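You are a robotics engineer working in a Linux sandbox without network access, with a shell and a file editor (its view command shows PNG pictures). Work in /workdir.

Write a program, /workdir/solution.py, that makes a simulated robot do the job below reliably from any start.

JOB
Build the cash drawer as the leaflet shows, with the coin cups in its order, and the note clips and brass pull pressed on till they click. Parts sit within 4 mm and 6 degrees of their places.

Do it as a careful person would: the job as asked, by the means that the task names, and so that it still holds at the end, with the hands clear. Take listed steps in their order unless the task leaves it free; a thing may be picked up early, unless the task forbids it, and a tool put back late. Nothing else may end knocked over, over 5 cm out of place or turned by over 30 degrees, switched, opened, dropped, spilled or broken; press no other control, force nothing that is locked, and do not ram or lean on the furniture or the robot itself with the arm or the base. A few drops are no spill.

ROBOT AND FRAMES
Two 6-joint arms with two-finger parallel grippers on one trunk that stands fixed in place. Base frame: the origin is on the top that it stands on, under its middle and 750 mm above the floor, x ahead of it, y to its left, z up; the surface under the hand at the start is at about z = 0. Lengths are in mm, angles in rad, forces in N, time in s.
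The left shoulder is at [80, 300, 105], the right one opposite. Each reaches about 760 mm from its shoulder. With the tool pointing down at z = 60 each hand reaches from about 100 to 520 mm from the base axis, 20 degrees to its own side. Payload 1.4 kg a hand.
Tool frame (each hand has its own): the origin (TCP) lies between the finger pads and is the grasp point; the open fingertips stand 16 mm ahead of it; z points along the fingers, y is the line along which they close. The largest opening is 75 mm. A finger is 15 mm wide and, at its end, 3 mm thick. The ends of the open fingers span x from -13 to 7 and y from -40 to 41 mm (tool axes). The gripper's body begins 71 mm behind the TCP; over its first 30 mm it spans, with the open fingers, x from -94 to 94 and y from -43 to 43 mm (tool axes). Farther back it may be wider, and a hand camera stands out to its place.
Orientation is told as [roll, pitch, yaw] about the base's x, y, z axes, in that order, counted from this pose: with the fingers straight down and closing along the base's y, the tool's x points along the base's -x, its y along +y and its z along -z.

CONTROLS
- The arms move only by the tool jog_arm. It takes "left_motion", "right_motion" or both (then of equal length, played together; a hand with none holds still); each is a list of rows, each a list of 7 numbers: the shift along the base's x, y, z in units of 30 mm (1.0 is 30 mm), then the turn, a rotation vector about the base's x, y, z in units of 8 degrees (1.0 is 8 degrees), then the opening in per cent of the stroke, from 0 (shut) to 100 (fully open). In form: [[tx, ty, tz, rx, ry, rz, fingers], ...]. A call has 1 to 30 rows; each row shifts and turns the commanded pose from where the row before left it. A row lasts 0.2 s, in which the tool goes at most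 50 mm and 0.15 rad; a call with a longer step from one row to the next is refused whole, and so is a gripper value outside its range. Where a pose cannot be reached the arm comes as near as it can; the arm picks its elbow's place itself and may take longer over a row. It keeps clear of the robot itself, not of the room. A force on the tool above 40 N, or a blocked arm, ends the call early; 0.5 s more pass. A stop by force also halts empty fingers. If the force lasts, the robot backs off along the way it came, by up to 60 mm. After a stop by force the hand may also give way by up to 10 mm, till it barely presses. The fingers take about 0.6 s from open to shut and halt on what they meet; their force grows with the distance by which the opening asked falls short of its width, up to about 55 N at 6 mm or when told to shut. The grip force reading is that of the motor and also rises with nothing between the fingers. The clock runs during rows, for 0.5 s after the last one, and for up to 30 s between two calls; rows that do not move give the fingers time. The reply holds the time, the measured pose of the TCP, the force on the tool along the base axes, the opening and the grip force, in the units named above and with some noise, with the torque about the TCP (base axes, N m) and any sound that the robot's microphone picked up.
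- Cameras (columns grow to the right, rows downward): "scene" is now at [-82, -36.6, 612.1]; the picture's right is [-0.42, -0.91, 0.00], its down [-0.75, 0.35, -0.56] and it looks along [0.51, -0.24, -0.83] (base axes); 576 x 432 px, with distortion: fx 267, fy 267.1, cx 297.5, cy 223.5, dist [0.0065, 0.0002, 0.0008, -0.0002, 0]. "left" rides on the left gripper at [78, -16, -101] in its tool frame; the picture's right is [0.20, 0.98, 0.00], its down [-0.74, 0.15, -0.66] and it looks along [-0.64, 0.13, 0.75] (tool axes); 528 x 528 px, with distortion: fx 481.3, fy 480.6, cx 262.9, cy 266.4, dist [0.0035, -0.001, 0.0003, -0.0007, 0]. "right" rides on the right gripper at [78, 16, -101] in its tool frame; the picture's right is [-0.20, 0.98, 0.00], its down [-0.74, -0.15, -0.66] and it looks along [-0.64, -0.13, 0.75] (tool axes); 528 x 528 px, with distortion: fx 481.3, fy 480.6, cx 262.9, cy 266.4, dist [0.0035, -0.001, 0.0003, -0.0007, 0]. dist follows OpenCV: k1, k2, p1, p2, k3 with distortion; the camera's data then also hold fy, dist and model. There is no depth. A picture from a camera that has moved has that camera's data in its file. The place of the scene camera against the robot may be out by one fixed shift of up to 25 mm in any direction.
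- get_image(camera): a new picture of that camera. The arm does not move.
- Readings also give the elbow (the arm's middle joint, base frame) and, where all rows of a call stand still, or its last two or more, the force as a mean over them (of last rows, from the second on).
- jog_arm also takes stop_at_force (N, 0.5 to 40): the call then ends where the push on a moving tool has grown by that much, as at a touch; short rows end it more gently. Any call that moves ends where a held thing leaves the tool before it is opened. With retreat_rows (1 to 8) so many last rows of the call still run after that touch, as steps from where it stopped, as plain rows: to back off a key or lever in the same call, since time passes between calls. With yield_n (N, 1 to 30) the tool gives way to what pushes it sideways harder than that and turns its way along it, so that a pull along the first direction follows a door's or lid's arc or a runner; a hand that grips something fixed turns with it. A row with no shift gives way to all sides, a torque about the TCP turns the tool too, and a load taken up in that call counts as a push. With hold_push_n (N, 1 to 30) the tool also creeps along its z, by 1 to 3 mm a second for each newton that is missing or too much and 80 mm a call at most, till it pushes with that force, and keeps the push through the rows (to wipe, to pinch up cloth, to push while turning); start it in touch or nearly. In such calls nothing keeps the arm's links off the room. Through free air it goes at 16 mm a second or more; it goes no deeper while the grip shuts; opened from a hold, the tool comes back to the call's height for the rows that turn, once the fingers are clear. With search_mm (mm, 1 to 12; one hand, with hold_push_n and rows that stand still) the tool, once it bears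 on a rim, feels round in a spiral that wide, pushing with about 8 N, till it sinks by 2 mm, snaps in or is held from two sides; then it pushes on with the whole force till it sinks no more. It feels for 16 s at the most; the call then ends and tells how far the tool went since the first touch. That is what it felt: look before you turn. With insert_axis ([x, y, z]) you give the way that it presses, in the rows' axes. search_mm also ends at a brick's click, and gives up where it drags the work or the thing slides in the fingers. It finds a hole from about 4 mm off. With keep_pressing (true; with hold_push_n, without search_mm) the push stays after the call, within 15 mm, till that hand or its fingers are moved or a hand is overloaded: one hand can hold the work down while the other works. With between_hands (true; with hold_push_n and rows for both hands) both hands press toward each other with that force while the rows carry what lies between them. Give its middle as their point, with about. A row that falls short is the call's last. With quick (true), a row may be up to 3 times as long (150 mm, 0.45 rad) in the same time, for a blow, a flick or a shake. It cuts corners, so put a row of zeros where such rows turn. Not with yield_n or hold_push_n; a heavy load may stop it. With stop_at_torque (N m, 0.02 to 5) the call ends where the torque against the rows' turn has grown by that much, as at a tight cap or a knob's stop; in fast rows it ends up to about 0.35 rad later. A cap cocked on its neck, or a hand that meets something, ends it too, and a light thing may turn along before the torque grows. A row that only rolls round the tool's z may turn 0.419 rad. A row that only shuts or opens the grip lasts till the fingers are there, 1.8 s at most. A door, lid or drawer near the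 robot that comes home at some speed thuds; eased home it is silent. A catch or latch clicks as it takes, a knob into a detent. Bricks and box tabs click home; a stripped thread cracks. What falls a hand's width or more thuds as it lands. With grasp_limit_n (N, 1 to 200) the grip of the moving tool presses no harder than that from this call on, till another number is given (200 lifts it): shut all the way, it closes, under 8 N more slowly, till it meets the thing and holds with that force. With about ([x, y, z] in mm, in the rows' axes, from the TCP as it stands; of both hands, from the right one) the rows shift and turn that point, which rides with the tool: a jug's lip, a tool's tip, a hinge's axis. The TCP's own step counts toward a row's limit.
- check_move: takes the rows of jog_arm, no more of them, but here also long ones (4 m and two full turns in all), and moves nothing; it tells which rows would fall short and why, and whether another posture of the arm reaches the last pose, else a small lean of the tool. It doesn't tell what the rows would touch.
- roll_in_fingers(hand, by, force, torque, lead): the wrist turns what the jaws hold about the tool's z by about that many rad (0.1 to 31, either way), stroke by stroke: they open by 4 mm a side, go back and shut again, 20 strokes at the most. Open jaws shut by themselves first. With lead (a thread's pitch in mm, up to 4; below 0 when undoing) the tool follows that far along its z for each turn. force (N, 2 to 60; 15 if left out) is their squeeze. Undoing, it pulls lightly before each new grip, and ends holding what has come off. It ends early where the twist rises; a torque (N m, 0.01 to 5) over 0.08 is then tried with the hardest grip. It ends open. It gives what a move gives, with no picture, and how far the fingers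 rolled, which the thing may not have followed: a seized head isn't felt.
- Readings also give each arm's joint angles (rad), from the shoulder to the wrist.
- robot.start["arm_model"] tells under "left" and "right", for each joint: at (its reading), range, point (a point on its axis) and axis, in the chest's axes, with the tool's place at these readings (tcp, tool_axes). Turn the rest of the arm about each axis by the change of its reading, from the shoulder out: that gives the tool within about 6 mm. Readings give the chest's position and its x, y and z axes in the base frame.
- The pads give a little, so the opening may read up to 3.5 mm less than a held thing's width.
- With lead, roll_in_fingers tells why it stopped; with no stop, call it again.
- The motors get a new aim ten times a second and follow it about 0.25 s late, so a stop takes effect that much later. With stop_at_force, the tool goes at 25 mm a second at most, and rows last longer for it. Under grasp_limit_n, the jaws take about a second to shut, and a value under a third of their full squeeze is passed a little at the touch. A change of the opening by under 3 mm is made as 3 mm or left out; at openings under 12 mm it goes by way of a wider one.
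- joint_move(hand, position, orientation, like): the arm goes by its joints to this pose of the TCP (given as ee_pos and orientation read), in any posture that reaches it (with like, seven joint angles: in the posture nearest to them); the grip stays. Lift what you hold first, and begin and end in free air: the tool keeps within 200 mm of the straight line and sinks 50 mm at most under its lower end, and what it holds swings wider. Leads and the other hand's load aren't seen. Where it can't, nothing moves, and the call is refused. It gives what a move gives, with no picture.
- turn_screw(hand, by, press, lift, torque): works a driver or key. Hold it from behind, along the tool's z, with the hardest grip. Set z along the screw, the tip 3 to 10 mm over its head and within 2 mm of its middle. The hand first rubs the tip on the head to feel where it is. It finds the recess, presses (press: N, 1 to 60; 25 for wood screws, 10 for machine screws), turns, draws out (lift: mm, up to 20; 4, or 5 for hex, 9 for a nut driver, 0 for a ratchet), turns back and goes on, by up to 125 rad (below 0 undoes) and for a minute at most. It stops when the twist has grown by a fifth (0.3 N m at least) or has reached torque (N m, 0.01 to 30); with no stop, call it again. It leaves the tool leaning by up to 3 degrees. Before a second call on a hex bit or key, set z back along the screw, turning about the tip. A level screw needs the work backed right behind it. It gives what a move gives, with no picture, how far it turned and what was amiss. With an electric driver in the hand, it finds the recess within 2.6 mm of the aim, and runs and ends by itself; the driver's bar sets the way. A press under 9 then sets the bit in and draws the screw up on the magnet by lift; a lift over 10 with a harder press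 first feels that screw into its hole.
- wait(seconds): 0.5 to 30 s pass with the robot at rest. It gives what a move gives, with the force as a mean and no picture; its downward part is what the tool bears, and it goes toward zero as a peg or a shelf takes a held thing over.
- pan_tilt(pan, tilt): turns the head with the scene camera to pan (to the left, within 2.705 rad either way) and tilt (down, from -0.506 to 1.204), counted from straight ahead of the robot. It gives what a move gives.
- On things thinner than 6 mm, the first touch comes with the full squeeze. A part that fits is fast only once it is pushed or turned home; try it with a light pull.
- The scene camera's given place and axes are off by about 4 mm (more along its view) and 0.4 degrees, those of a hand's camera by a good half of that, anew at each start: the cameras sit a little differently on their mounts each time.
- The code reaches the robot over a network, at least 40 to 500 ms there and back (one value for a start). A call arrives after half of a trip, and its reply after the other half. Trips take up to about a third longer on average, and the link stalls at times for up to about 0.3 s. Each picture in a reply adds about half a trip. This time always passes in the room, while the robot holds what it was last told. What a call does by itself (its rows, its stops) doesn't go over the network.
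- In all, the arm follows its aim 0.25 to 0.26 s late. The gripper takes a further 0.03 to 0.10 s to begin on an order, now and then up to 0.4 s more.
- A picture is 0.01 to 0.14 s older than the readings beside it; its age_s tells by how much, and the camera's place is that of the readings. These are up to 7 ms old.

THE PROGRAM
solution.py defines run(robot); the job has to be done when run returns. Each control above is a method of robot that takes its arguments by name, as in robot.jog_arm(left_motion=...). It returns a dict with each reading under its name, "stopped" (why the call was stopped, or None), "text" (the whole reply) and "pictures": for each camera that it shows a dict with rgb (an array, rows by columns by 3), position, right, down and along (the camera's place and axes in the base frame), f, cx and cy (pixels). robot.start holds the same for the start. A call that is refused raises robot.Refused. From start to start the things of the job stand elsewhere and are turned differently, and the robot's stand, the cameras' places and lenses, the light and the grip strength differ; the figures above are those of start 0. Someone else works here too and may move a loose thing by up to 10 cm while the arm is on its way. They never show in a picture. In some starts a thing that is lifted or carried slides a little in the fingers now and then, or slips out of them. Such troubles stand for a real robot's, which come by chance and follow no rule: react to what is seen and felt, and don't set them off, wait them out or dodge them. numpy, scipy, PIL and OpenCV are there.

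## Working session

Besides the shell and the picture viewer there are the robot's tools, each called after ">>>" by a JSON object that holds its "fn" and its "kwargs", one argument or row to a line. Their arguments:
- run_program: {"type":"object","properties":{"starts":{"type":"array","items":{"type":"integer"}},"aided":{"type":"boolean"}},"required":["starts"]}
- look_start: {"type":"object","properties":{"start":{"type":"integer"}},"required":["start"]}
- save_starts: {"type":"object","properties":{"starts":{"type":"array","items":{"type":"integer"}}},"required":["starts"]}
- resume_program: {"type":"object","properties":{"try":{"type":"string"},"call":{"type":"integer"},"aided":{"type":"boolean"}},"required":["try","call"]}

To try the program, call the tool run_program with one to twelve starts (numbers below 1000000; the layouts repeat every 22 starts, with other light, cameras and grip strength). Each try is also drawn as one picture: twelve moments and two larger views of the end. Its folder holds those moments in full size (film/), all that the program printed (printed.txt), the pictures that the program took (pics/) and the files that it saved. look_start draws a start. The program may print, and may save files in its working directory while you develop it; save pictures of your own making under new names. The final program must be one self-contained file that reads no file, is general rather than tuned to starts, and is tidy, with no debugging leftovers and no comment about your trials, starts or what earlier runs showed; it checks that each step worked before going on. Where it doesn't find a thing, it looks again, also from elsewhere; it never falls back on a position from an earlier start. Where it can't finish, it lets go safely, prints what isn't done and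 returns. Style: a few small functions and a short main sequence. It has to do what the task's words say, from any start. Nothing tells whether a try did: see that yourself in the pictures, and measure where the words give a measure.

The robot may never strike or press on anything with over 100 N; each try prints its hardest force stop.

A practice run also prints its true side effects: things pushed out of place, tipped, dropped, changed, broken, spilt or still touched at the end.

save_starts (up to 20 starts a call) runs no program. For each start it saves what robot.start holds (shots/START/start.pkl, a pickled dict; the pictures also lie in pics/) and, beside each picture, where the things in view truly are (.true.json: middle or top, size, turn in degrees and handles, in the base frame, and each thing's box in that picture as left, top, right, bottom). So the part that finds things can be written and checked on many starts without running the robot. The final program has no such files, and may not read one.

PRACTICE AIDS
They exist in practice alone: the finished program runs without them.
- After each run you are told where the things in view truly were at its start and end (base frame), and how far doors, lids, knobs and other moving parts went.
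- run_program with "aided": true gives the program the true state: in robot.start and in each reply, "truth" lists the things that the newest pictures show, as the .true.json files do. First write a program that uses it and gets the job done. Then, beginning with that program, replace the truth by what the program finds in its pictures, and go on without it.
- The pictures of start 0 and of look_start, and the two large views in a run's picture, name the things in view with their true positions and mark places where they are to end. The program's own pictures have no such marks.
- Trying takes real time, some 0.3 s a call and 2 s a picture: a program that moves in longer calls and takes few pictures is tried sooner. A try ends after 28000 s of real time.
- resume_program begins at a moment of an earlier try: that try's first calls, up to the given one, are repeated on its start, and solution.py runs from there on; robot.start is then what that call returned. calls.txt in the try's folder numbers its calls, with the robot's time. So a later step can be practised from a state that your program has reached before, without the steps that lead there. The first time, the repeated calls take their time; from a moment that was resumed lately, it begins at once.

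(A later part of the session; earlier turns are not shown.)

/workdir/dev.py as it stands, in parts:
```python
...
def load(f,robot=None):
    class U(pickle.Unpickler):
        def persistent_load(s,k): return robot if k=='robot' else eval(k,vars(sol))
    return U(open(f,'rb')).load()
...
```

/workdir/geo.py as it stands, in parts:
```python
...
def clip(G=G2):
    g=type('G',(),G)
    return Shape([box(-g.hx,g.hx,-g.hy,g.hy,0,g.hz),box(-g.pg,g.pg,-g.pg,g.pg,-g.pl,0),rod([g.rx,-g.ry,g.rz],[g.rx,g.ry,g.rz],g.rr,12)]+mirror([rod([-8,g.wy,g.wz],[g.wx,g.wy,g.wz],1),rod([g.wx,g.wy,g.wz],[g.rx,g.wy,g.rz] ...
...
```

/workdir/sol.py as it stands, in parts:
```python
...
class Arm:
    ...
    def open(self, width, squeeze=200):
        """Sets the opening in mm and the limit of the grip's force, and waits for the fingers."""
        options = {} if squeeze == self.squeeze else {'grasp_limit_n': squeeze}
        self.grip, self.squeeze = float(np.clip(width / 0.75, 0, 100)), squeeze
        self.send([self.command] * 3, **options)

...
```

View /workdir/runs/067_start475/film.png

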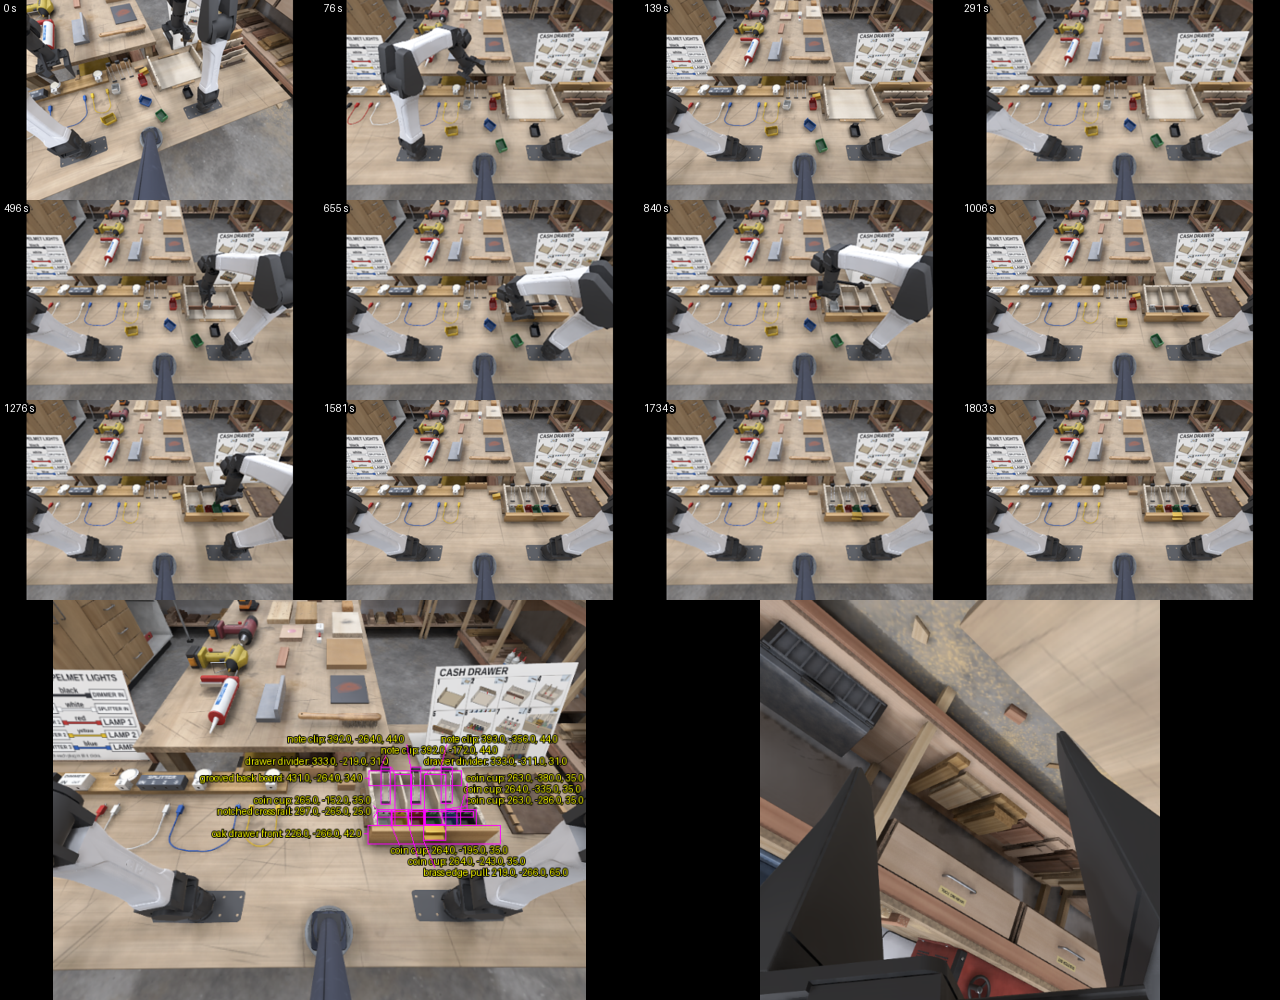

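>>> {"fn": "run_program", "kwargs": {
  "starts": [484,485,486,487,488,489,490,491,492,493,494]
}}

```text
start 484: the program ran to its end; ended at 1819 s after 787 calls; force stops 0; side effects: none; picture: runs/068_start484/film.png
truly, at the start (base frame, mm): notched cross rail middle [346.0, -560.0, 23.0], turned -90.0 degrees; drawer divider middle [270.0, -560.0, 29.0], turned -90.0 degrees; drawer divider middle [308.0, -560.0, 29.0], turned -90.0 degrees; grooved back board middle [388.0, -560.0, 32.0], turned -90.0 degrees; oak drawer front middle [440.0, -560.0, 41.0], turned -90.0 degrees; coin cup middle [95.0, 53.0, 27.0], turned -154.0 degrees; coin cup middle [310.0, 141.0, 27.0], turned -92.0 degrees; coin cup middle [320.0, 43.0, 27.0], turned 139.0 degrees; coin cup middle [194.0, -11.0, 27.0], turned -81.0 degrees; coin cup middle [121.0, -109.0, 27.0], turned -78.0 degrees; coin cup middle [190.0, 93.0, 27.0], turned 108.0 degrees; note clip middle [426.0, 150.0, 34.0], turned -90.0 degrees; note clip middle [426.0, 100.0, 34.0], turned -90.0 degrees; note clip middle [426.0, 50.0, 34.0], turned -90.0 degrees; brass edge pull middle [455.0, -21.0, 9.0], turned 37.0 degrees; yellow plug middle [331.0, 280.0, 7.0], turned -90.0 degrees
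truly, at the end (base frame, mm): notched cross rail middle [296.0, -215.0, 25.0], turned -90.0 degrees; drawer divider middle [332.0, -261.0, 31.0], turned 0.0 degrees; drawer divider middle [332.0, -169.0, 31.0], turned 0.0 degrees; grooved back board middle [430.0, -214.0, 34.0], turned -90.0 degrees; oak drawer front middle [224.0, -214.0, 42.0], turned -90.0 degrees; coin cup middle [265.0, -100.0, 35.0], turned -91.0 degrees; coin cup middle [265.0, -145.0, 35.0], turned -90.0 degrees; coin cup middle [264.0, -193.0, 35.0], turned -90.0 degrees; coin cup middle [265.0, -237.0, 35.0], turned -91.0 degrees; coin cup middle [264.0, -285.0, 35.0], turned -90.0 degrees; coin cup middle [264.0, -328.0, 35.0], turned -90.0 degrees; note clip middle [391.0, -306.0, 44.0], turned -90.0 degrees; note clip middle [391.0, -214.0, 44.0], turned -90.0 degrees; note clip middle [392.0, -122.0, 44.0], turned -91.0 degrees; brass edge pull middle [218.0, -214.0, 65.0], turned -90.0 degrees; blue lead middle [238.0, 405.0, 3.0]
The cash drawer is built.

start 485: the program ran to its end; ended at 2557 s after 1078 calls; force stops 0; side effects: none; picture: runs/068_start485/film.png
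truly, at the start (base frame, mm): notched cross rail middle [346.0, -560.0, 23.0], turned -90.0 degrees; drawer divider middle [270.0, -560.0, 29.0], turned -90.0 degrees; drawer divider middle [308.0, -560.0, 29.0], turned -90.0 degrees; grooved back board middle [388.0, -560.0, 32.0], turned -90.0 degrees; oak drawer front middle [141.0, -439.0, 35.0], turned 95.0 degrees; coin cup middle [311.0, 138.0, 27.0], turned 168.0 degrees; coin cup middle [173.0, -68.0, 27.0], turned 92.0 degrees; coin cup middle [107.0, 131.0, 27.0], turned -140.0 degrees; coin cup middle [144.0, -199.0, 27.0], turned 61.0 degrees; coin cup middle [225.0, 77.0, 27.0], turned -93.0 degrees; coin cup middle [88.0, -64.0, 27.0], turned 94.0 degrees; note clip middle [426.0, 150.0, 34.0], turned -90.0 degrees; note clip middle [426.0, 100.0, 34.0], turned -90.0 degrees; note clip middle [330.0, -7.0, 13.0], turned 86.0 degrees; brass edge pull middle [238.0, 161.0, 9.0], turned 0.0 degrees; yellow plug middle [331.0, 280.0, 7.0], turned -90.0 degrees
truly, at the end (base frame, mm): notched cross rail middle [296.0, -215.0, 25.0], turned -90.0 degrees; drawer divider middle [332.0, -261.0, 31.0], turned 0.0 degrees; drawer divider middle [332.0, -169.0, 31.0], turned 0.0 degrees; grooved back board middle [431.0, -215.0, 34.0], turned -90.0 degrees; oak drawer front middle [226.0, -216.0, 42.0], turned -90.0 degrees; coin cup middle [265.0, -101.0, 35.0], turned -90.0 degrees; coin cup middle [264.0, -143.0, 35.0], turned -90.0 degrees; coin cup middle [264.0, -193.0, 35.0], turned -90.0 degrees; coin cup middle [265.0, -237.0, 35.0], turned -90.0 degrees; coin cup middle [264.0, -287.0, 35.0], turned -90.0 degrees; coin cup middle [264.0, -330.0, 35.0], turned -90.0 degrees; note clip middle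 [392.0, -215.0, 44.0], turned -90.0 degrees; note clip middle [392.0, -123.0, 44.0], turned -90.0 degrees; note clip middle [392.0, -307.0, 44.0], turned -90.0 degrees; brass edge pull middle [219.0, -216.0, 65.0], turned -90.0 degrees; blue lead middle [238.0, 405.0, 3.0]
green cup: the hand does not get to it
green cup: the hand does not get to it
green cup: the fingers shut to 46.8 mm
green cup: the left arm was held back
note clip: the hand does not get to it
The cash drawer is built.

start 486: the program ran to its end; ended at 1800 s after 786 calls; force stops 1, the hardest at 40 N; side effects: none; picture: runs/068_start486/film.png
truly, at the start (base frame, mm): notched cross rail middle [296.0, -510.0, 23.0], turned -90.0 degrees; drawer divider middle [220.0, -510.0, 29.0], turned -90.0 degrees; drawer divider middle [258.0, -510.0, 29.0], turned -90.0 degrees; grooved back board middle [338.0, -510.0, 32.0], turned -90.0 degrees; oak drawer front middle [390.0, -510.0, 41.0], turned -90.0 degrees; coin cup middle [114.0, 41.0, 27.0], turned 51.0 degrees; coin cup middle [181.0, 185.0, 27.0], turned 17.0 degrees; coin cup middle [-13.0, 106.0, 27.0], turned -19.0 degrees; coin cup middle [69.0, -122.0, 27.0], turned -69.0 degrees; coin cup middle [282.0, 151.0, 27.0], turned -31.0 degrees; coin cup middle [240.0, 68.0, 27.0], turned -87.0 degrees; note clip middle [376.0, 200.0, 34.0], turned -90.0 degrees; note clip middle [376.0, 150.0, 34.0], turned -90.0 degrees; note clip middle [349.0, 34.0, 13.0], turned 72.0 degrees; brass edge pull middle [287.0, 258.0, 9.0], turned 177.0 degrees; yellow plug middle [290.0, 330.0, 7.0], turned -93.0 degrees
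truly, at the end (base frame, mm): notched cross rail middle [246.0, -166.0, 25.0], turned -90.0 degrees; drawer divider middle [282.0, -212.0, 31.0], turned 0.0 degrees; drawer divider middle [282.0, -120.0, 31.0], turned 0.0 degrees; grooved back board middle [381.0, -166.0, 34.0], turned -90.0 degrees; oak drawer front middle [175.0, -165.0, 42.0], turned -90.0 degrees; coin cup middle [214.0, -51.0, 35.0], turned -90.0 degrees; coin cup middle [215.0, -93.0, 35.0], turned -90.0 degrees; coin cup middle [213.0, -144.0, 35.0], turned -90.0 degrees; coin cup middle [213.0, -188.0, 35.0], turned -90.0 degrees; coin cup middle [214.0, -236.0, 35.0], turned -89.0 degrees; coin cup middle [214.0, -280.0, 35.0], turned -90.0 degrees; note clip middle [342.0, -257.0, 44.0], turned -90.0 degrees; note clip middle [342.0, -74.0, 44.0], turned -89.0 degrees; note clip middle [349.0, 34.0, 13.0], turned 72.0 degrees; brass edge pull middle [287.0, 258.0, 9.0], turned 177.0 degrees; blue lead middle [188.0, 455.0, 3.0]
divider: the right arm was stopped: stopped in row 1 (right hand): the force on the tool passed its limit at 40 N (the readings are from after the stop); the commanded pose is now the measured one
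note clip: it is caught in the block, and is not to be forced
note clip: it is caught in the block, and is not to be forced
note clip: it is caught in the block, and is not to be forced
Stopped: the note clip cannot be fitted
Not fitted: note clip, brass pull

start 487: the program ran to its end; ended at 1583 s after 741 calls; force stops 0; side effects: none; picture: runs/068_start487/film.png
truly, at the start (base frame, mm): notched cross rail middle [346.0, -360.0, 23.0], turned -90.0 degrees; drawer divider middle [270.0, -360.0, 29.0], turned -90.0 degrees; drawer divider middle [308.0, -360.0, 29.0], turned -90.0 degrees; grooved back board middle [388.0, -360.0, 32.0], turned -90.0 degrees; oak drawer front middle [440.0, -360.0, 41.0], turned -90.0 degrees; coin cup middle [323.0, 330.0, 27.0], turned -13.0 degrees; coin cup middle [138.0, 175.0, 27.0], turned 38.0 degrees; coin cup middle [110.0, -30.0, 27.0], turned -17.0 degrees; coin cup middle [201.0, 259.0, 27.0], turned -103.0 degrees; coin cup middle [455.0, 172.0, 27.0], turned 77.0 degrees; coin cup middle [295.0, 215.0, 27.0], turned -43.0 degrees; note clip middle [426.0, 350.0, 34.0], turned -90.0 degrees; note clip middle [426.0, 300.0, 34.0], turned -90.0 degrees; note clip middle [426.0, 250.0, 34.0], turned -90.0 degrees; brass edge pull middle [180.0, 91.0, 9.0], turned 29.0 degrees; yellow plug middle [331.0, 400.0, 7.0], turned -90.0 degrees
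truly, at the end (base frame, mm): notched cross rail middle [296.0, -14.0, 25.0], turned -90.0 degrees; drawer divider middle [332.0, -60.0, 31.0], turned -1.0 degrees; drawer divider middle [332.0, 32.0, 31.0], turned -1.0 degrees; grooved back board middle [431.0, -15.0, 34.0], turned -90.0 degrees; oak drawer front middle [225.0, -15.0, 42.0], turned -90.0 degrees; coin cup middle [264.0, 99.0, 35.0], turned -90.0 degrees; coin cup middle [264.0, 57.0, 35.0], turned -90.0 degrees; coin cup middle [265.0, 9.0, 35.0], turned -90.0 degrees; coin cup middle [265.0, -33.0, 35.0], turned -90.0 degrees; coin cup middle [263.0, -84.0, 35.0], turned -90.0 degrees; coin cup middle [264.0, -129.0, 35.0], turned -90.0 degrees; note clip middle [392.0, 76.0, 44.0], turned -90.0 degrees; note clip middle [392.0, -15.0, 44.0], turned -90.0 degrees; note clip middle [392.0, -107.0, 44.0], turned -91.0 degrees; brass edge pull middle [218.0, -15.0, 65.0], turned -90.0 degrees; blue lead middle [238.0, 605.0, 3.0]
The cash drawer is built.

start 488: the program ran to its end; ended at 1611 s after 772 calls; force stops 0; side effects: none; picture: runs/068_start488/film.png
truly, at the start (base frame, mm): notched cross rail middle [346.0, -360.0, 23.0], turned -90.0 degrees; drawer divider middle [270.0, -360.0, 29.0], turned -90.0 degrees; drawer divider middle [308.0, -360.0, 29.0], turned -90.0 degrees; grooved back board middle [388.0, -360.0, 32.0], turned -90.0 degrees; oak drawer front middle [440.0, -360.0, 41.0], turned -90.0 degrees; coin cup middle [174.0, 155.0, 27.0], turned 152.0 degrees; coin cup middle [232.0, 242.0, 27.0], turned -35.0 degrees; coin cup middle [368.0, 186.0, 27.0], turned 22.0 degrees; coin cup middle [157.0, 255.0, 27.0], turned 13.0 degrees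; coin cup middle [120.0, -37.0, 27.0], turned -75.0 degrees; coin cup middle [152.0, -136.0, 27.0], turned 120.0 degrees; note clip middle [426.0, 350.0, 34.0], turned -90.0 degrees; note clip middle [426.0, 300.0, 34.0], turned -90.0 degrees; note clip middle [426.0, 250.0, 34.0], turned -90.0 degrees; brass edge pull middle [330.0, 257.0, 9.0], turned 165.0 degrees; yellow plug middle [331.0, 400.0, 7.0], turned -90.0 degrees
truly, at the end (base frame, mm): notched cross rail middle [296.0, -16.0, 25.0], turned -90.0 degrees; drawer divider middle [332.0, -62.0, 31.0], turned 0.0 degrees; drawer divider middle [332.0, 31.0, 31.0], turned 0.0 degrees; grooved back board middle [431.0, -15.0, 34.0], turned -90.0 degrees; oak drawer front middle [225.0, -15.0, 42.0], turned -90.0 degrees; coin cup middle [265.0, 99.0, 35.0], turned -90.0 degrees; coin cup middle [263.0, 57.0, 35.0], turned -89.0 degrees; coin cup middle [264.0, 7.0, 35.0], turned -90.0 degrees; coin cup middle [264.0, -38.0, 35.0], turned -90.0 degrees; coin cup middle [265.0, -87.0, 35.0], turned -90.0 degrees; coin cup middle [264.0, -129.0, 35.0], turned -90.0 degrees; note clip middle [392.0, -16.0, 44.0], turned -90.0 degrees; note clip middle [392.0, 76.0, 44.0], turned -89.0 degrees; note clip middle [392.0, -107.0, 44.0], turned -90.0 degrees; brass edge pull middle [218.0, -15.0, 65.0], turned -90.0 degrees; blue lead middle [238.0, 605.0, 3.0]
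The cash drawer is built.

start 489: the program ran to its end; ended at 1953 s after 826 calls; force stops 0; side effects: none; picture: runs/068_start489/film.png
truly, at the start (base frame, mm): notched cross rail middle [346.0, -560.0, 23.0], turned -90.0 degrees; drawer divider middle [270.0, -560.0, 29.0], turned -90.0 degrees; drawer divider middle [308.0, -560.0, 29.0], turned -90.0 degrees; grooved back board middle [388.0, -560.0, 32.0], turned -90.0 degrees; oak drawer front middle [440.0, -560.0, 41.0], turned -90.0 degrees; coin cup middle [62.0, 83.0, 27.0], turned -1.0 degrees; coin cup middle [229.0, 44.0, 27.0], turned 140.0 degrees; coin cup middle [334.0, -9.0, 27.0], turned -82.0 degrees; coin cup middle [145.0, 42.0, 27.0], turned -89.0 degrees; coin cup middle [321.0, 95.0, 27.0], turned -90.0 degrees; coin cup middle [150.0, -155.0, 27.0], turned 6.0 degrees; note clip middle [426.0, 150.0, 34.0], turned -90.0 degrees; note clip middle [426.0, 100.0, 34.0], turned -90.0 degrees; note clip middle [426.0, 50.0, 34.0], turned -90.0 degrees; brass edge pull middle [409.0, -7.0, 23.0], turned -90.0 degrees; yellow plug middle [331.0, 280.0, 7.0], turned -90.0 degrees
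truly, at the end (base frame, mm): notched cross rail middle [296.0, -217.0, 25.0], turned -90.0 degrees; drawer divider middle [332.0, -262.0, 31.0], turned 1.0 degrees; drawer divider middle [332.0, -170.0, 31.0], turned 0.0 degrees; grooved back board middle [431.0, -216.0, 34.0], turned -90.0 degrees; oak drawer front middle [225.0, -216.0, 42.0], turned -90.0 degrees; coin cup middle [263.0, -104.0, 35.0], turned -90.0 degrees; coin cup middle [264.0, -146.0, 35.0], turned -90.0 degrees; coin cup middle [264.0, -196.0, 35.0], turned -90.0 degrees; coin cup middle [264.0, -239.0, 35.0], turned -90.0 degrees; coin cup middle [264.0, -287.0, 35.0], turned -90.0 degrees; coin cup middle [264.0, -330.0, 35.0], turned -90.0 degrees; note clip middle [392.0, -215.0, 44.0], turned -90.0 degrees; note clip middle [392.0, -307.0, 44.0], turned -90.0 degrees; note clip middle [391.0, -123.0, 44.0], turned -90.0 degrees; brass edge pull middle [218.0, -216.0, 65.0], turned -90.0 degrees; blue lead middle [238.0, 405.0, 3.0]
The cash drawer is built.

start 490: the program ran to its end; ended at 1656 s after 779 calls; force stops 0; side effects: none; picture: runs/068_start490/film.png
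truly, at the start (base frame, mm): notched cross rail middle [346.0, -460.0, 23.0], turned -90.0 degrees; drawer divider middle [270.0, -460.0, 29.0], turned -90.0 degrees; drawer divider middle [308.0, -460.0, 29.0], turned -90.0 degrees; grooved back board middle [388.0, -460.0, 32.0], turned -90.0 degrees; oak drawer front middle [440.0, -460.0, 41.0], turned -90.0 degrees; coin cup middle [329.0, 237.0, 27.0], turned -95.0 degrees; coin cup middle [121.0, -117.0, 27.0], turned 5.0 degrees; coin cup middle [191.0, -136.0, 27.0], turned -175.0 degrees; coin cup middle [190.0, 246.0, 27.0], turned -63.0 degrees; coin cup middle [147.0, 73.0, 27.0], turned 141.0 degrees; coin cup middle [64.0, 143.0, 27.0], turned 180.0 degrees; note clip middle [239.0, 135.0, 13.0], turned -179.0 degrees; note clip middle [426.0, 200.0, 34.0], turned -90.0 degrees; note clip middle [426.0, 150.0, 34.0], turned -90.0 degrees; brass edge pull middle [409.0, 93.0, 23.0], turned -90.0 degrees; yellow plug middle [331.0, 300.0, 7.0], turned -90.0 degrees
truly, at the end (base frame, mm): notched cross rail middle [296.0, -115.0, 25.0], turned -90.0 degrees; drawer divider middle [332.0, -162.0, 31.0], turned 0.0 degrees; drawer divider middle [332.0, -70.0, 31.0], turned 0.0 degrees; grooved back board middle [431.0, -116.0, 34.0], turned -90.0 degrees; oak drawer front middle [225.0, -115.0, 42.0], turned -90.0 degrees; coin cup middle [264.0, -1.0, 35.0], turned -90.0 degrees; coin cup middle [264.0, -45.0, 35.0], turned -90.0 degrees; coin cup middle [265.0, -94.0, 35.0], turned -90.0 degrees; coin cup middle [264.0, -137.0, 35.0], turned -90.0 degrees; coin cup middle [265.0, -185.0, 35.0], turned -90.0 degrees; coin cup middle [265.0, -229.0, 35.0], turned -90.0 degrees; note clip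 middle [392.0, -208.0, 44.0], turned -90.0 degrees; note clip middle [392.0, -116.0, 44.0], turned -90.0 degrees; note clip middle [392.0, -23.0, 44.0], turned -91.0 degrees; brass edge pull middle [218.0, -115.0, 65.0], turned -90.0 degrees; blue lead middle [238.0, 505.0, 3.0]
The cash drawer is built.

start 491: the program ran to its end; ended at 1615 s after 781 calls; force stops 0; side effects: none; picture: runs/068_start491/film.png
truly, at the start (base frame, mm): notched cross rail middle [346.0, -260.0, 23.0], turned -90.0 degrees; drawer divider middle [270.0, -260.0, 29.0], turned -90.0 degrees; drawer divider middle [308.0, -260.0, 29.0], turned -90.0 degrees; grooved back board middle [388.0, -260.0, 32.0], turned -90.0 degrees; oak drawer front middle [440.0, -260.0, 41.0], turned -90.0 degrees; coin cup middle [258.0, 314.0, 27.0], turned 21.0 degrees; coin cup middle [328.0, 415.0, 27.0], turned -93.0 degrees; coin cup middle [336.0, 309.0, 27.0], turned 18.0 degrees; coin cup middle [140.0, 73.0, 27.0], turned 14.0 degrees; coin cup middle [186.0, 465.0, 27.0], turned -59.0 degrees; coin cup middle [451.0, 286.0, 27.0], turned 13.0 degrees; note clip middle [426.0, 450.0, 34.0], turned -90.0 degrees; note clip middle [426.0, 400.0, 34.0], turned -90.0 degrees; note clip middle [426.0, 350.0, 34.0], turned -90.0 degrees; brass edge pull middle [173.0, 167.0, 9.0], turned 1.0 degrees; wire brush middle [610.0, 310.0, 120.0], turned -90.0 degrees
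truly, at the end (base frame, mm): notched cross rail middle [296.0, 86.0, 25.0], turned -90.0 degrees; drawer divider middle [332.0, 39.0, 31.0], turned -1.0 degrees; drawer divider middle [332.0, 132.0, 31.0], turned -1.0 degrees; grooved back board middle [431.0, 84.0, 34.0], turned -90.0 degrees; oak drawer front middle [225.0, 85.0, 42.0], turned -90.0 degrees; coin cup middle [264.0, 199.0, 35.0], turned -90.0 degrees; coin cup middle [264.0, 157.0, 35.0], turned -90.0 degrees; coin cup middle [265.0, 108.0, 35.0], turned -90.0 degrees; coin cup middle [264.0, 66.0, 35.0], turned -90.0 degrees; coin cup middle [265.0, 15.0, 35.0], turned -89.0 degrees; coin cup middle [264.0, -28.0, 35.0], turned -90.0 degrees; note clip middle [392.0, 84.0, 44.0], turned -90.0 degrees; note clip middle [392.0, -8.0, 44.0], turned -90.0 degrees; note clip middle [392.0, 176.0, 44.0], turned -90.0 degrees; brass edge pull middle [218.0, 85.0, 65.0], turned -91.0 degrees; blue lead middle [238.0, 705.0, 3.0]
The cash drawer is built.

start 492: the program ran to its end; ended at 1703 s after 842 calls; force stops 0; side effects: none; picture: runs/068_start492/film.png
truly, at the start (base frame, mm): notched cross rail middle [346.0, -510.0, 23.0], turned -90.0 degrees; drawer divider middle [270.0, -510.0, 29.0], turned -90.0 degrees; drawer divider middle [308.0, -510.0, 29.0], turned -90.0 degrees; grooved back board middle [388.0, -510.0, 32.0], turned -90.0 degrees; oak drawer front middle [440.0, -510.0, 41.0], turned -90.0 degrees; coin cup middle [245.0, 202.0, 27.0], turned -26.0 degrees; coin cup middle [67.0, -90.0, 27.0], turned 28.0 degrees; coin cup middle [292.0, 47.0, 27.0], turned -84.0 degrees; coin cup middle [190.0, 51.0, 27.0], turned -116.0 degrees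; coin cup middle [318.0, 121.0, 27.0], turned 10.0 degrees; coin cup middle [160.0, -40.0, 27.0], turned 150.0 degrees; note clip middle [135.0, 160.0, 13.0], turned 156.0 degrees; note clip middle [426.0, 150.0, 34.0], turned -90.0 degrees; note clip middle [426.0, 100.0, 34.0], turned -90.0 degrees; brass edge pull middle [409.0, 43.0, 23.0], turned -90.0 degrees; yellow plug middle [331.0, 330.0, 7.0], turned -90.0 degrees
truly, at the end (base frame, mm): notched cross rail middle [297.0, -166.0, 25.0], turned -90.0 degrees; drawer divider middle [333.0, -212.0, 31.0], turned 0.0 degrees; drawer divider middle [333.0, -120.0, 31.0], turned 0.0 degrees; grooved back board middle [432.0, -166.0, 34.0], turned -90.0 degrees; oak drawer front middle [225.0, -165.0, 42.0], turned -90.0 degrees; coin cup middle [263.0, -51.0, 35.0], turned -90.0 degrees; coin cup middle [265.0, -95.0, 35.0], turned -90.0 degrees; coin cup middle [264.0, -144.0, 35.0], turned -89.0 degrees; coin cup middle [263.0, -188.0, 35.0], turned -90.0 degrees; coin cup middle [266.0, -236.0, 35.0], turned -90.0 degrees; coin cup middle [266.0, -279.0, 35.0], turned -90.0 degrees; note clip middle [393.0, -258.0, 44.0], turned -90.0 degrees; note clip middle [392.0, -74.0, 44.0], turned -89.0 degrees; note clip middle [393.0, -166.0, 44.0], turned -90.0 degrees; brass edge pull middle [218.0, -165.0, 65.0], turned -90.0 degrees; blue lead middle [238.0, 455.0, 3.0]
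The cash drawer is built.

start 493: the program ran to its end; ended at 1682 s after 820 calls; force stops 0; side effects: none; picture: runs/068_start493/film.png
truly, at the start (base frame, mm): notched cross rail middle [346.0, -560.0, 23.0], turned -90.0 degrees; drawer divider middle [270.0, -560.0, 29.0], turned -90.0 degrees; drawer divider middle [308.0, -560.0, 29.0], turned -90.0 degrees; grooved back board middle [388.0, -560.0, 32.0], turned -90.0 degrees; oak drawer front middle [440.0, -560.0, 41.0], turned -90.0 degrees; coin cup middle [331.0, 141.0, 27.0], turned -34.0 degrees; coin cup middle [151.0, 82.0, 27.0], turned -2.0 degrees; coin cup middle [342.0, -7.0, 27.0], turned -2.0 degrees; coin cup middle [235.0, 136.0, 27.0], turned 40.0 degrees; coin cup middle [262.0, 53.0, 27.0], turned -103.0 degrees; coin cup middle [164.0, -207.0, 27.0], turned -122.0 degrees; note clip middle [426.0, 150.0, 34.0], turned -90.0 degrees; note clip middle [426.0, 100.0, 34.0], turned -90.0 degrees; note clip middle [426.0, 50.0, 34.0], turned -90.0 degrees; brass edge pull middle [167.0, -25.0, 9.0], turned -155.0 degrees; yellow plug middle [331.0, 280.0, 7.0], turned -90.0 degrees
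truly, at the end (base frame, mm): notched cross rail middle [296.0, -217.0, 25.0], turned -90.0 degrees; drawer divider middle [332.0, -262.0, 31.0], turned 1.0 degrees; drawer divider middle [332.0, -170.0, 31.0], turned 1.0 degrees; grooved back board middle [431.0, -215.0, 34.0], turned -90.0 degrees; oak drawer front middle [225.0, -216.0, 42.0], turned -90.0 degrees; coin cup middle [264.0, -102.0, 35.0], turned -90.0 degrees; coin cup middle [262.0, -147.0, 35.0], turned -89.0 degrees; coin cup middle [264.0, -195.0, 35.0], turned -90.0 degrees; coin cup middle [264.0, -238.0, 35.0], turned -90.0 degrees; coin cup middle [265.0, -288.0, 35.0], turned -90.0 degrees; coin cup middle [266.0, -330.0, 35.0], turned -90.0 degrees; note clip middle [392.0, -215.0, 44.0], turned -90.0 degrees; note clip middle [392.0, -307.0, 44.0], turned -90.0 degrees; note clip middle [391.0, -123.0, 44.0], turned -90.0 degrees; brass edge pull middle [218.0, -216.0, 65.0], turned -90.0 degrees; blue lead middle [238.0, 405.0, 3.0]
The cash drawer is built.

start 494: the program ran to its end; ended at 1756 s after 831 calls; force stops 0; side effects: none; picture: runs/068_start494/film.png
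truly, at the start (base frame, mm): notched cross rail middle [346.0, -510.0, 23.0], turned -90.0 degrees; drawer divider middle [270.0, -510.0, 29.0], turned -90.0 degrees; drawer divider middle [308.0, -510.0, 29.0], turned -90.0 degrees; grooved back board middle [388.0, -510.0, 32.0], turned -90.0 degrees; oak drawer front middle [440.0, -510.0, 41.0], turned -90.0 degrees; coin cup middle [320.0, 203.0, 27.0], turned -93.0 degrees; coin cup middle [297.0, 45.0, 27.0], turned 96.0 degrees; coin cup middle [158.0, -254.0, 27.0], turned -140.0 degrees; coin cup middle [71.0, 112.0, 27.0], turned 40.0 degrees; coin cup middle [118.0, -139.0, 27.0], turned -31.0 degrees; coin cup middle [151.0, -50.0, 27.0], turned 140.0 degrees; note clip middle [426.0, 200.0, 34.0], turned -90.0 degrees; note clip middle [426.0, 150.0, 34.0], turned -90.0 degrees; note clip middle [426.0, 100.0, 34.0], turned -90.0 degrees; brass edge pull middle [255.0, 118.0, 9.0], turned -32.0 degrees; yellow plug middle [331.0, 330.0, 7.0], turned -90.0 degrees
truly, at the end (base frame, mm): notched cross rail middle [296.0, -166.0, 25.0], turned -90.0 degrees; drawer divider middle [332.0, -212.0, 31.0], turned 0.0 degrees; drawer divider middle [332.0, -120.0, 31.0], turned 0.0 degrees; grooved back board middle [431.0, -166.0, 34.0], turned -90.0 degrees; oak drawer front middle [225.0, -166.0, 42.0], turned -90.0 degrees; coin cup middle [264.0, -51.0, 35.0], turned -90.0 degrees; coin cup middle [265.0, -94.0, 35.0], turned -90.0 degrees; coin cup middle [265.0, -145.0, 35.0], turned -90.0 degrees; coin cup middle [264.0, -186.0, 35.0], turned -90.0 degrees; coin cup middle [264.0, -236.0, 35.0], turned -90.0 degrees; coin cup middle [264.0, -280.0, 35.0], turned -90.0 degrees; note clip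 middle [392.0, -75.0, 44.0], turned -89.0 degrees; note clip middle [392.0, -258.0, 44.0], turned -90.0 degrees; note clip middle [392.0, -166.0, 44.0], turned -90.0 degrees; brass edge pull middle [218.0, -166.0, 65.0], turned -90.0 degrees; blue lead middle [238.0, 455.0, 3.0]
The cash drawer is built.
```

```bash
cd /workdir && grep -n "^CUP_ROW" -A2 sol.py; ls runs/068_start485/pics | tail -4; cat > tmp/ends.py <<'E'
import glob,json,cv2,numpy as np
cy={473:-215,474:-265,475:-265,476:-215,477:-165,478:-115,479:-165,480:-215,481:-215,482:-15,483:135,484:-215,485:-215,486:-165,487:-15,488:-15,489:-215,490:-115,491:85,492:-165,493:-215,494:-165}
tiles=[]
for s,y in cy.items():
    d=glob.glob('runs/06[78]_start%d'%s)[0]
    f=sorted(glob.glob(d+'/pics/*scene.png'),key=lambda f:int(f.split('/')[-1].split('_')[0]))[-1]
    c=json.load(open(f[:-4]+'.json')); im=cv2.imread(f)
    x=289 if s in(483,486) else 339
    R=np.array([c['right'],c['down'],c['along']]); 
    gy,gx=np.meshgrid(np.linspace(y+190,y-190,304),np.linspace(x+150,x-160,248))
    P=(np.stack([gx,gy,gx*0+45],-1)-c['position'])@R.T
    fo=c.get('f',c.get('fx'))
    t=cv2.remap(im,(P[...,0]/P[...,2]*fo+c['cx']).astype('f4'),(P[...,1]/P[...,2]*fo+c['cy']).astype('f4'),cv2.INTER_CUBIC)
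    t=np.clip((t/255.)**.7*255,0,255).astype('u1')
    cv2.putText(t,str(s),(4,18),0,.6,(0,0,255),2); tiles.append(t)
tiles+=[tiles[0]*0]*3
cv2.imwrite('tmp/a.png',np.vstack([np.hstack(tiles[i:i+5]) for i in range(0,25,5)]))
E
python tmp/ends.py
```

```text
917:CUP_ROW = 113.5, 70.5, 21.5, -21.5, -70.5, -113.5
918-PARKED = np.array([-1.75, 0.0, 1.55, 1.1, 1.57])
919-
993_left.json
993_left.png
998_right.json
998_right.png
```

View /workdir/tmp/a.png

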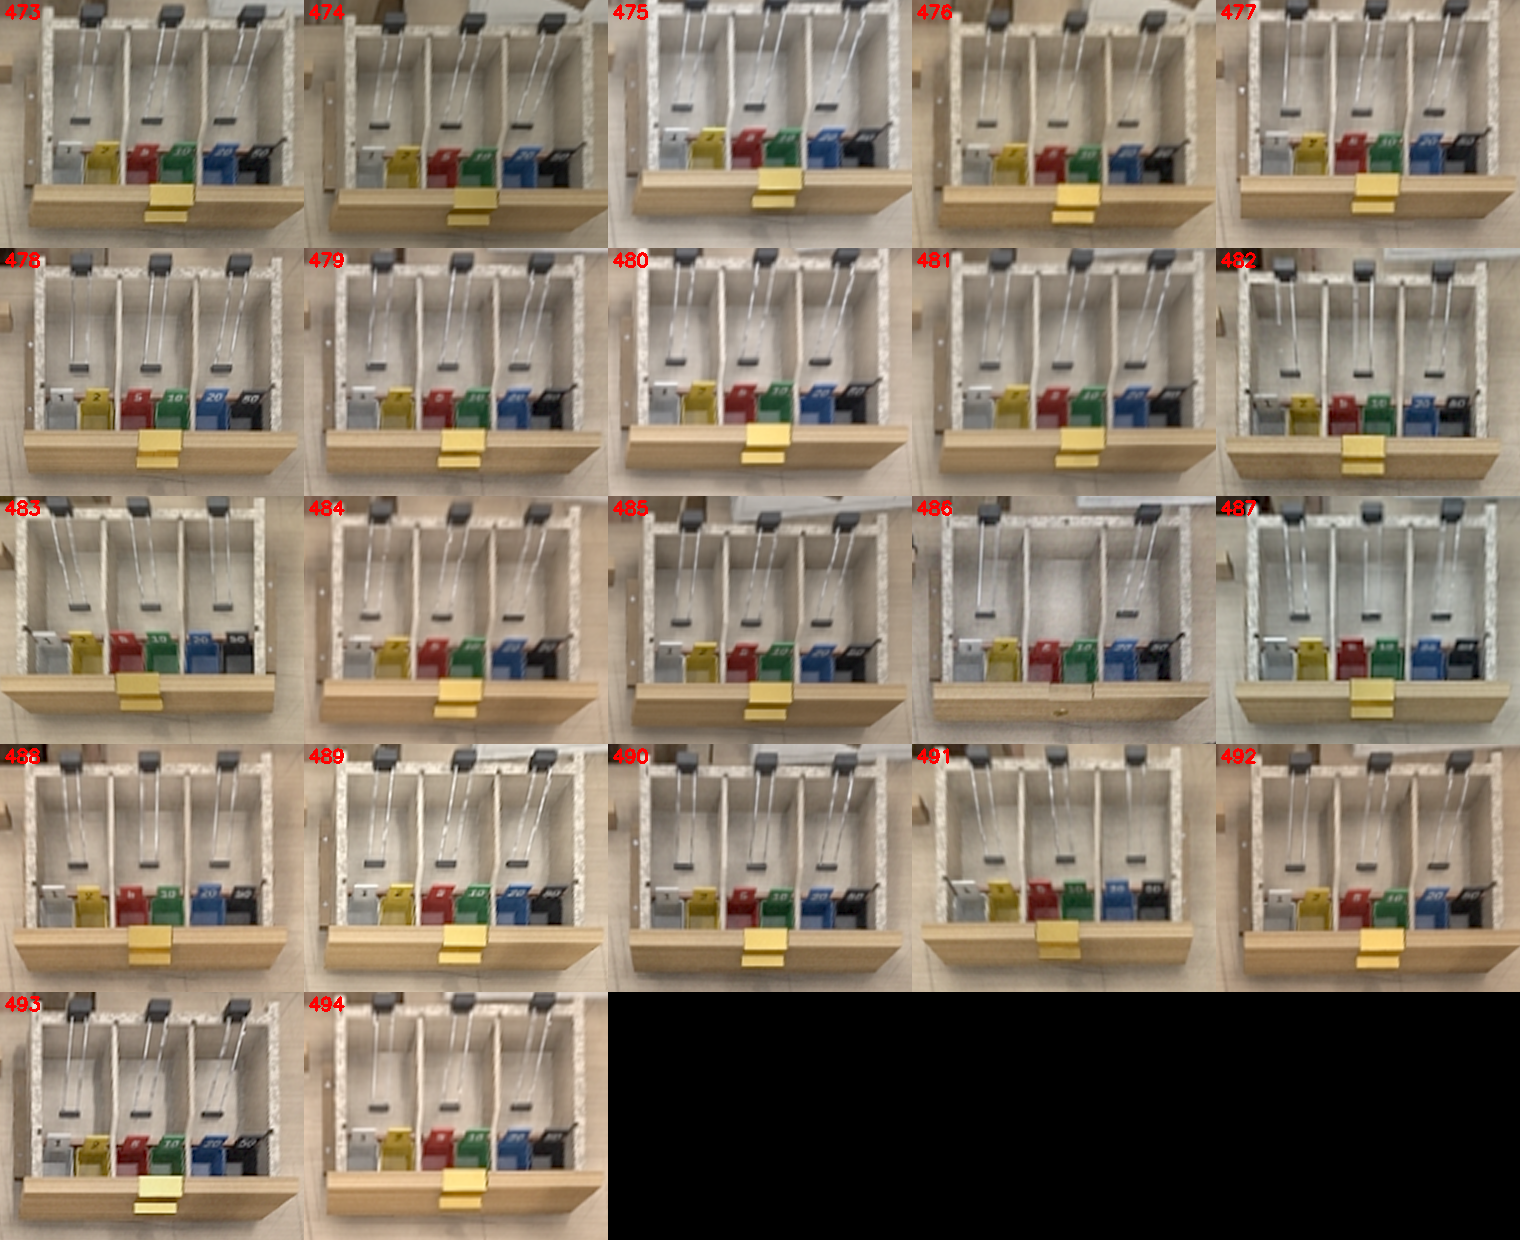

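```bash
cd /workdir && cat > tmp/sc.py <<'E'
import glob,json,cv2,numpy as np,sys
d=sys.argv[1]; lo,hi=int(sys.argv[2]),int(sys.argv[3]); kind=sys.argv[4]; w=int(sys.argv[5]); cols=int(sys.argv[6])
fs=sorted(glob.glob(d+'/pics/*.png'),key=lambda f:int(f.split('/')[-1].split('_')[0]))
fs=[f for f in fs if lo<=int(f.split('/')[-1].split('_')[0])<=hi and (('scene' in f)==(kind=='scene'))]
tiles=[]
for f in fs:
    im=cv2.imread(f)
    if kind=='scene': im=im[150:400,120:480]
    else: im=im[::-1,::-1]
    t=cv2.resize(im,(w,int(w*im.shape[0]/im.shape[1])),interpolation=cv2.INTER_AREA).copy()
    cv2.putText(t,f.split('/')[-1][:-4],(4,14),0,.5,(0,0,255),1); tiles.append(t)
print(len(tiles))
tiles+=[tiles[0]*0]*(-len(tiles)%cols)
cv2.imwrite(sys.argv[7] if len(sys.argv)>7 else 'tmp/a.png',np.vstack([np.hstack(tiles[i:i+cols]) for i in range(0,len(tiles),cols)]))
E
python tmp/sc.py runs/068_start485 480 1000 scene 300 5; grep -v "jog_arm$\|get_image$\|joint_move$\|pan_tilt$" runs/068_start486/calls.txt | head; grep -v "jog_arm$\|get_image$\|joint_move$\|pan_tilt$" runs/068_start485/calls.txt | head; cat src/h_handling.py
```

```text
16


# ---------------------------------------------------------------- handling

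PECKS = np.array([[np.cos(a), np.sin(a)] for a in np.arange(6) * np.pi / 3])
PECKS = np.r_[PECKS, PECKS[:, ::-1] * 1.75, [[0, 2.8], [0, -2.8], [2.1, 0], [-2.1, 0]]]
SEAT = 5  # a part that is blocked no higher than this is on its seat


def hold(arm, part, grasp):
    """Makes the part ride in the hand, square between the pads."""
    error = to_twist(inv(arm.pose) @ part.pose @ grasp.pose) * [1, 0, 1, 0, 1, 0]
    local = from_twist(error) @ inv(grasp.pose)
    part.put(local, spread([1.5, 0.3, 1.5, 0.7, 1.5, 0.5], inv(local)), arm)
    arm.load = arm.handled = part
    part.sure = part.clicked = False


def stand_off(world, arm, tool, least):
    """A tool pose drawn back at least so far, and till the fingers can open wide."""
    poses = tool @ np.array([pose(z=-least - more) for more in range(0, 51, 10)])
    q = arm.solve(poses, lever=60)[0]
    return poses[np.min([world.room(arm, q, opening) for opening in (35, 55, 75)], 0).clip(max=4).argmax()]


def come_over(world, arm, part, tool):
    """Brings the hand to just short of a pose on the part, and makes sure that the part is still there."""
    world.travel(arm, arm.solve(stand_off(world, arm, part.pose @ tool, 55), lever=60)[0])
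    for _ in range(3):
        before = part.pose @ tool
        if not sees(world, world.snap(arm), part):
            raise Trouble('it is not where it was')
        if norm(to_twist(inv(before) @ part.pose @ tool) * [1, 1, 1, 60, 60, 60]) < 6:
            break
        arm.line(stand_off(world, arm, part.pose @ tool, 50))
    arm.line(stand_off(world, arm, part.pose @ tool, 30), 10, free=True)
    if not sees(world, world.snap(arm), part):
        raise Trouble('it is not where it was')


def grab(world, arm, part, grasp, skew=SKEWS[0]):
    """Shuts a hand on the part. The grasp stays on the part's list of failed ones till the caller strikes it off."""
    tool = grasp.pose @ skew
    part.failed.append((arm, grasp))
    come_over(world, arm, part, tool)
    arm.open(grasp.width + PLAY_ROOM)
    arm.settle(stand_off(world, arm, part.pose @ tool, 30), 2.5)
    arm.line(part.pose @ tool, 10, free=True)
    arm.settle(part.pose @ tool)
    if norm((inv(part.pose @ tool) @ arm.pose)[:3, 3]) > 5:
        raise Trouble('the hand does not get to it')
    arm.open(0, grasp.squeeze)
    arm.grasp = grasp
    if not arm.grips():
        raise Trouble(f'the fingers shut to {arm.width} mm')
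    hold(arm, part, grasp)


def pick(world, part, leg):
    """Takes the part and lifts it, right out of the drawer if it is in there. If it slides to the fingertips, it is put back."""
    arm, off, place = leg.arm, astray(world, part).mean(0), part.pose
    grab(world, arm, part, leg.grasp, leg.skew)
    arm.line(pose(z=max(28, (part.kind.entry + 10 - off[2]) * (norm(off[:2]) < 10))) @ arm.pose, 10, free=True)
    look_at_load(world, arm)
    if (part.local @ leg.grasp.pose)[2, 3] > 16:
        lower(world, arm, place)
        raise Trouble('it slid in the fingers')
    part.failed.pop()


def pass_over(world, giver, wanted):
    """Hands the load to the other arm, in the cheapest grasp that it can reach; `wanted` holds what each will cost later."""
    part = giver.load
    costs = passing_costs(part.kind)[giver.grasp.number] + wanted
    for grasp in sorted(itertools.compress(part.kind.grasps, costs < np.inf), key=lambda grasp: costs[grasp.number]):
        angles = meeting(world, giver, inv(part.local), grasp)
        if angles is not None:
            world.travel(giver, angles)
            grab(world, giver.other, part, grasp)
            release(world, giver)
            look_at_load(world, giver.other)
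            return part.failed.pop()
    raise Trouble('the hands cannot meet')


def release(world, arm, force=0, back=60):
    """Opens the hand, while it bears down with a force, and backs it away."""
    arm.load = None
    arm.push(force)
    arm.open(arm.width + PLAY_ROOM)
    arm.line(stand_off(world, arm, arm.pose, back), 12, free=True)
    arm.open(75)


def look_at_load(world, arm):
    """Measures how the held part lies in the fingers. That it has slid or swung is believed only if that clearly fits better."""
    part, view, kalman = arm.load, world.snap(arm), world.kalman
    world.orient(view)
    x, cov, best = kalman.x, kalman.cov, None
    for slide, twist in (0.3, 0.1), (4, 0.1), (10, 0.1 if part in world.boards else 6):
        kalman.x, kalman.cov = x, cov.copy()
        part.doubt(spread([slide, 0, slide, twist, slide, twist], inv(part.local)))
        share, weight = fit(view, [part])[part]
        if best is None or share > best.share + 0.025 and weight > 8:
            best = SimpleNamespace(share=share, weight=weight, state=(kalman.x, kalman.cov))
        if best.weight < 8 or slide > 1 and best.share > 0.7:
            break
    kalman.x, kalman.cov = best.state
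    if best.share < 0.5 and best.weight > 8:
        raise Trouble('it does not show in the hand')


def lower(world, arm, place):
    """Lowers the held part onto a place just under it, lets go and looks at it."""
    part = arm.load
    arm.line(pose(z=-7) @ place @ inv(part.local), 5)
    error = to_twist(part.pose @ inv(place) @ pose(*place[:2, 3]))
    part.lay(pose(*error[:2], yaw=np.degrees(error[5])) @ pose(*-place[:2, 3]) @ place, [3, 3, 0.3, 0.3, 0.3, 3])
    release(world, arm)
    part.sure, part.failed = sees(world, world.snap(arm), part), []


def set_down(world, arm, place):
    world.travel(arm, arm.solve(pose(z=25) @ place @ inv(arm.load.local), lever=60)[0])
    look_at_load(world, arm)
    lower(world, arm, place)


def aim(world, part, x, y, z, roll=0):
    """The tool pose that holds the part so far off its place."""
    return world.case.pose @ part.goal @ pose(x, y, z, roll) @ inv(part.local)


def astray(world, part):
    """How far the part's corners are off their places, along the case's axes."""
    return apply(inv(world.case.pose) @ part.pose, part.shape.corners) - apply(part.goal, part.shape.corners)


def offset(world, part):
    """How far the part is off its place: across on average, and upward at its highest corner."""
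    off = astray(world, part)
    return np.r_[off[:, :2].mean(0), off[:, 2].max()]


def step_down(world, arm, spot, depth=9):
    """Tries to lower the held part, level, by a step. Boards swing easily, so they are watched all the way."""
    part, before = arm.load, offset(world, arm.load)
    arm.line(aim(world, part, *spot - 0.6 * np.clip(before[:2] - spot, -1.5, 1.5), before[2] - depth), 3)
    if part in world.boards or offset(world, part)[2] > before[2] - depth + 4:
        look_at_load(world, arm)
    return offset(world, part)


def peck(world, arm, spot, height):
    """Lifts the held part off what blocks it at a height, and lowers it again at another spot."""
    over = aim(world, arm.load, *spot, height + 2.5)
    arm.line(over, 3)
    arm.settle(over, 0.7)
    return step_down(world, arm, spot, offset(world, arm.load)[2] - height + 7)


def downhill(world, part):
    """A step towards the lower side of a part that is held up at the other."""
    return np.clip((inv(world.case.pose) @ part.pose)[:2, 2] * np.ptp(part.shape.corners, axis=0)[:2] / 2, -3, 3)


def has_swung(arm):
    return turn_between(inv(arm.grasp.pose), arm.load.local) > 16


def work_in(world, arm, until=-np.inf):
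    """Lowers the held part, and feels about for the way on wherever it is blocked. Returns the height reached."""
    part, shift = arm.load, np.zeros(2)
    height = offset(world, part)[2]
    while height > until:
        way = np.array([part.kind.slack[int(height < part.kind.entry - 8)], 0])
        off, shift = step_down(world, arm, way + shift), shift * 0.6
        if off[2] > height - 3:
            pecks = PECKS * part.kind.stride
            height, pecks = off[2], list(pecks[np.argsort(norm(pecks - downhill(world, part)))])
            off = step_down(world, arm, off[:2], 11) if height > SEAT else off
            while off[2] > height - 3:
                if off[2] < SEAT or not pecks or has_swung(arm):
                    return off[2]
                off = peck(world, arm, way + shift + pecks.pop(0), height)
            shift = off[:2] - way
        height = off[2]
    return height


def wedge_in(world, arm):
    """Dips one bottom edge of a held cup beside its neighbour, if it has one, and shoves that aside with it."""
    part = arm.load
    side = sum(np.sign(gap) for gap in [cup.goal[1, 3] - part.goal[1, 3] for cup in world.cups if cup.fitted] if abs(gap) < 45)
    if not side or work_in(world, arm, 52) > 52:
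        return
    for roll in 12, 8:
        steps = (-4, 42, roll), (-4, 29, roll), (4, 29, roll), (-1, 19, 0)
        tools = np.array([aim(world, part, CUP.slack[1], side * y, z, -side * lean) for y, z, lean in steps])
        q, miss = arm.solve(tools, arm.q)
        if miss.max() < 1 and world.room(arm, q, but=[part]).min() > 2:
            for tool in tools:
                arm.line(tool, 3)
            return


def press(arm):
    """Presses down ever harder, till something clicks."""
    with suppress(Stopped):
        for force in range(8, 41, 4):
            if not arm.load.clicked:
                arm.push(force)


def line_up(world, arm):
    """Holds the part just over its way in."""
    part = arm.load
    for height in 20, 8:
        arm.line(aim(world, part, part.kind.slack[0], 0, part.kind.entry + height), 4, free=True)
        look_at_load(world, arm)
    arm.settle(aim(world, part, part.kind.slack[0], 0, part.kind.entry + 7), 1.0)


def fit_in(world, arm):
    """Works the held part into its place in the case, lets go and looks at it.

    A board that has swung in the fingers, but is well inside its slots, is left to slide down by itself.
    """
    part = arm.load
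    world.travel(arm, arm.solve(aim(world, part, 0, 0, part.kind.entry + 28), lever=60)[0])
    for last_try in False, False, True:
        line_up(world, arm)
        if part.kind is CUP:
            wedge_in(world, arm)
        height = work_in(world, arm)
        inside = height < SEAT or has_swung(arm) and part in world.boards and height < part.kind.entry - 10
        if inside and norm(offset(world, part)[:2]) < 6:
            break
        if last_try or has_swung(arm):
            raise Trouble('it does not go in')
    if part.kind.clicks:
        press(arm)
    world.case.doubt(spread([0.6, 0.6, 0, 0, 0, 0.2]))
    part.put(part.goal, spread([3, 3, max(1, height / 2), 0.5, 0.5, 0.5]), world.case)
    release(world, arm, 9 * part.kind.clicks)
    part.sure = sees(world, world.snap(arm), part) and is_seated(world, part)


def is_seated(world, part):
    """Whether the part is seen at its place; heights are seen less well than the rest."""
    return norm(astray(world, part) * [1, 1, 0.7]).max() < 4 + 2 * part.clicked


def put_away(world, arm):
    """Lifts what a hand holds clear of the drawer and sets it down: on the table, else across the case's walls."""
    part = arm.load
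    places, held = list(free_places(world, part, 60)), skewed(arm.grasp, inv(part.local @ arm.grasp.pose))
    costs = [spot_costs(world, part, place, [held])[world.arms.index(arm), 0] for place in places]
    if part.kind in (BACK, RAIL, FRONT):
        places.append(world.case.pose @ pose(-0.25 * part.goal[0, 3], 0, part.kind.entry) @ part.goal)
        costs.append(99)
    if min(costs, default=np.inf) == np.inf:
        raise Trouble('there is no room to put it down')
    arm.line(pose(z=np.clip(80 - apply(part.pose, part.shape.corners)[:, 2].min(), 0, 75)) @ arm.pose, 6)
    set_down(world, arm, places[np.argmin(costs)])


def recover(world, part):
    """Frees the hands after a mishap, an empty one first."""
    for arm in sorted(world.arms, key=lambda arm: arm.load is not None):
        if arm.load:
            with suppress(Trouble):
                arm.push()
                put_away(world, arm)
        if arm.load:
            arm.load.lay(arm.load.pose, [10, 10, 10, 5, 5, 5])
        if arm.load or not world.is_parked(arm):
            with suppress(Trouble):
                release(world, arm, back=50 * (arm.pose[2, 3] < 100 or arm.other.load is not None))
    part.sure = False
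```

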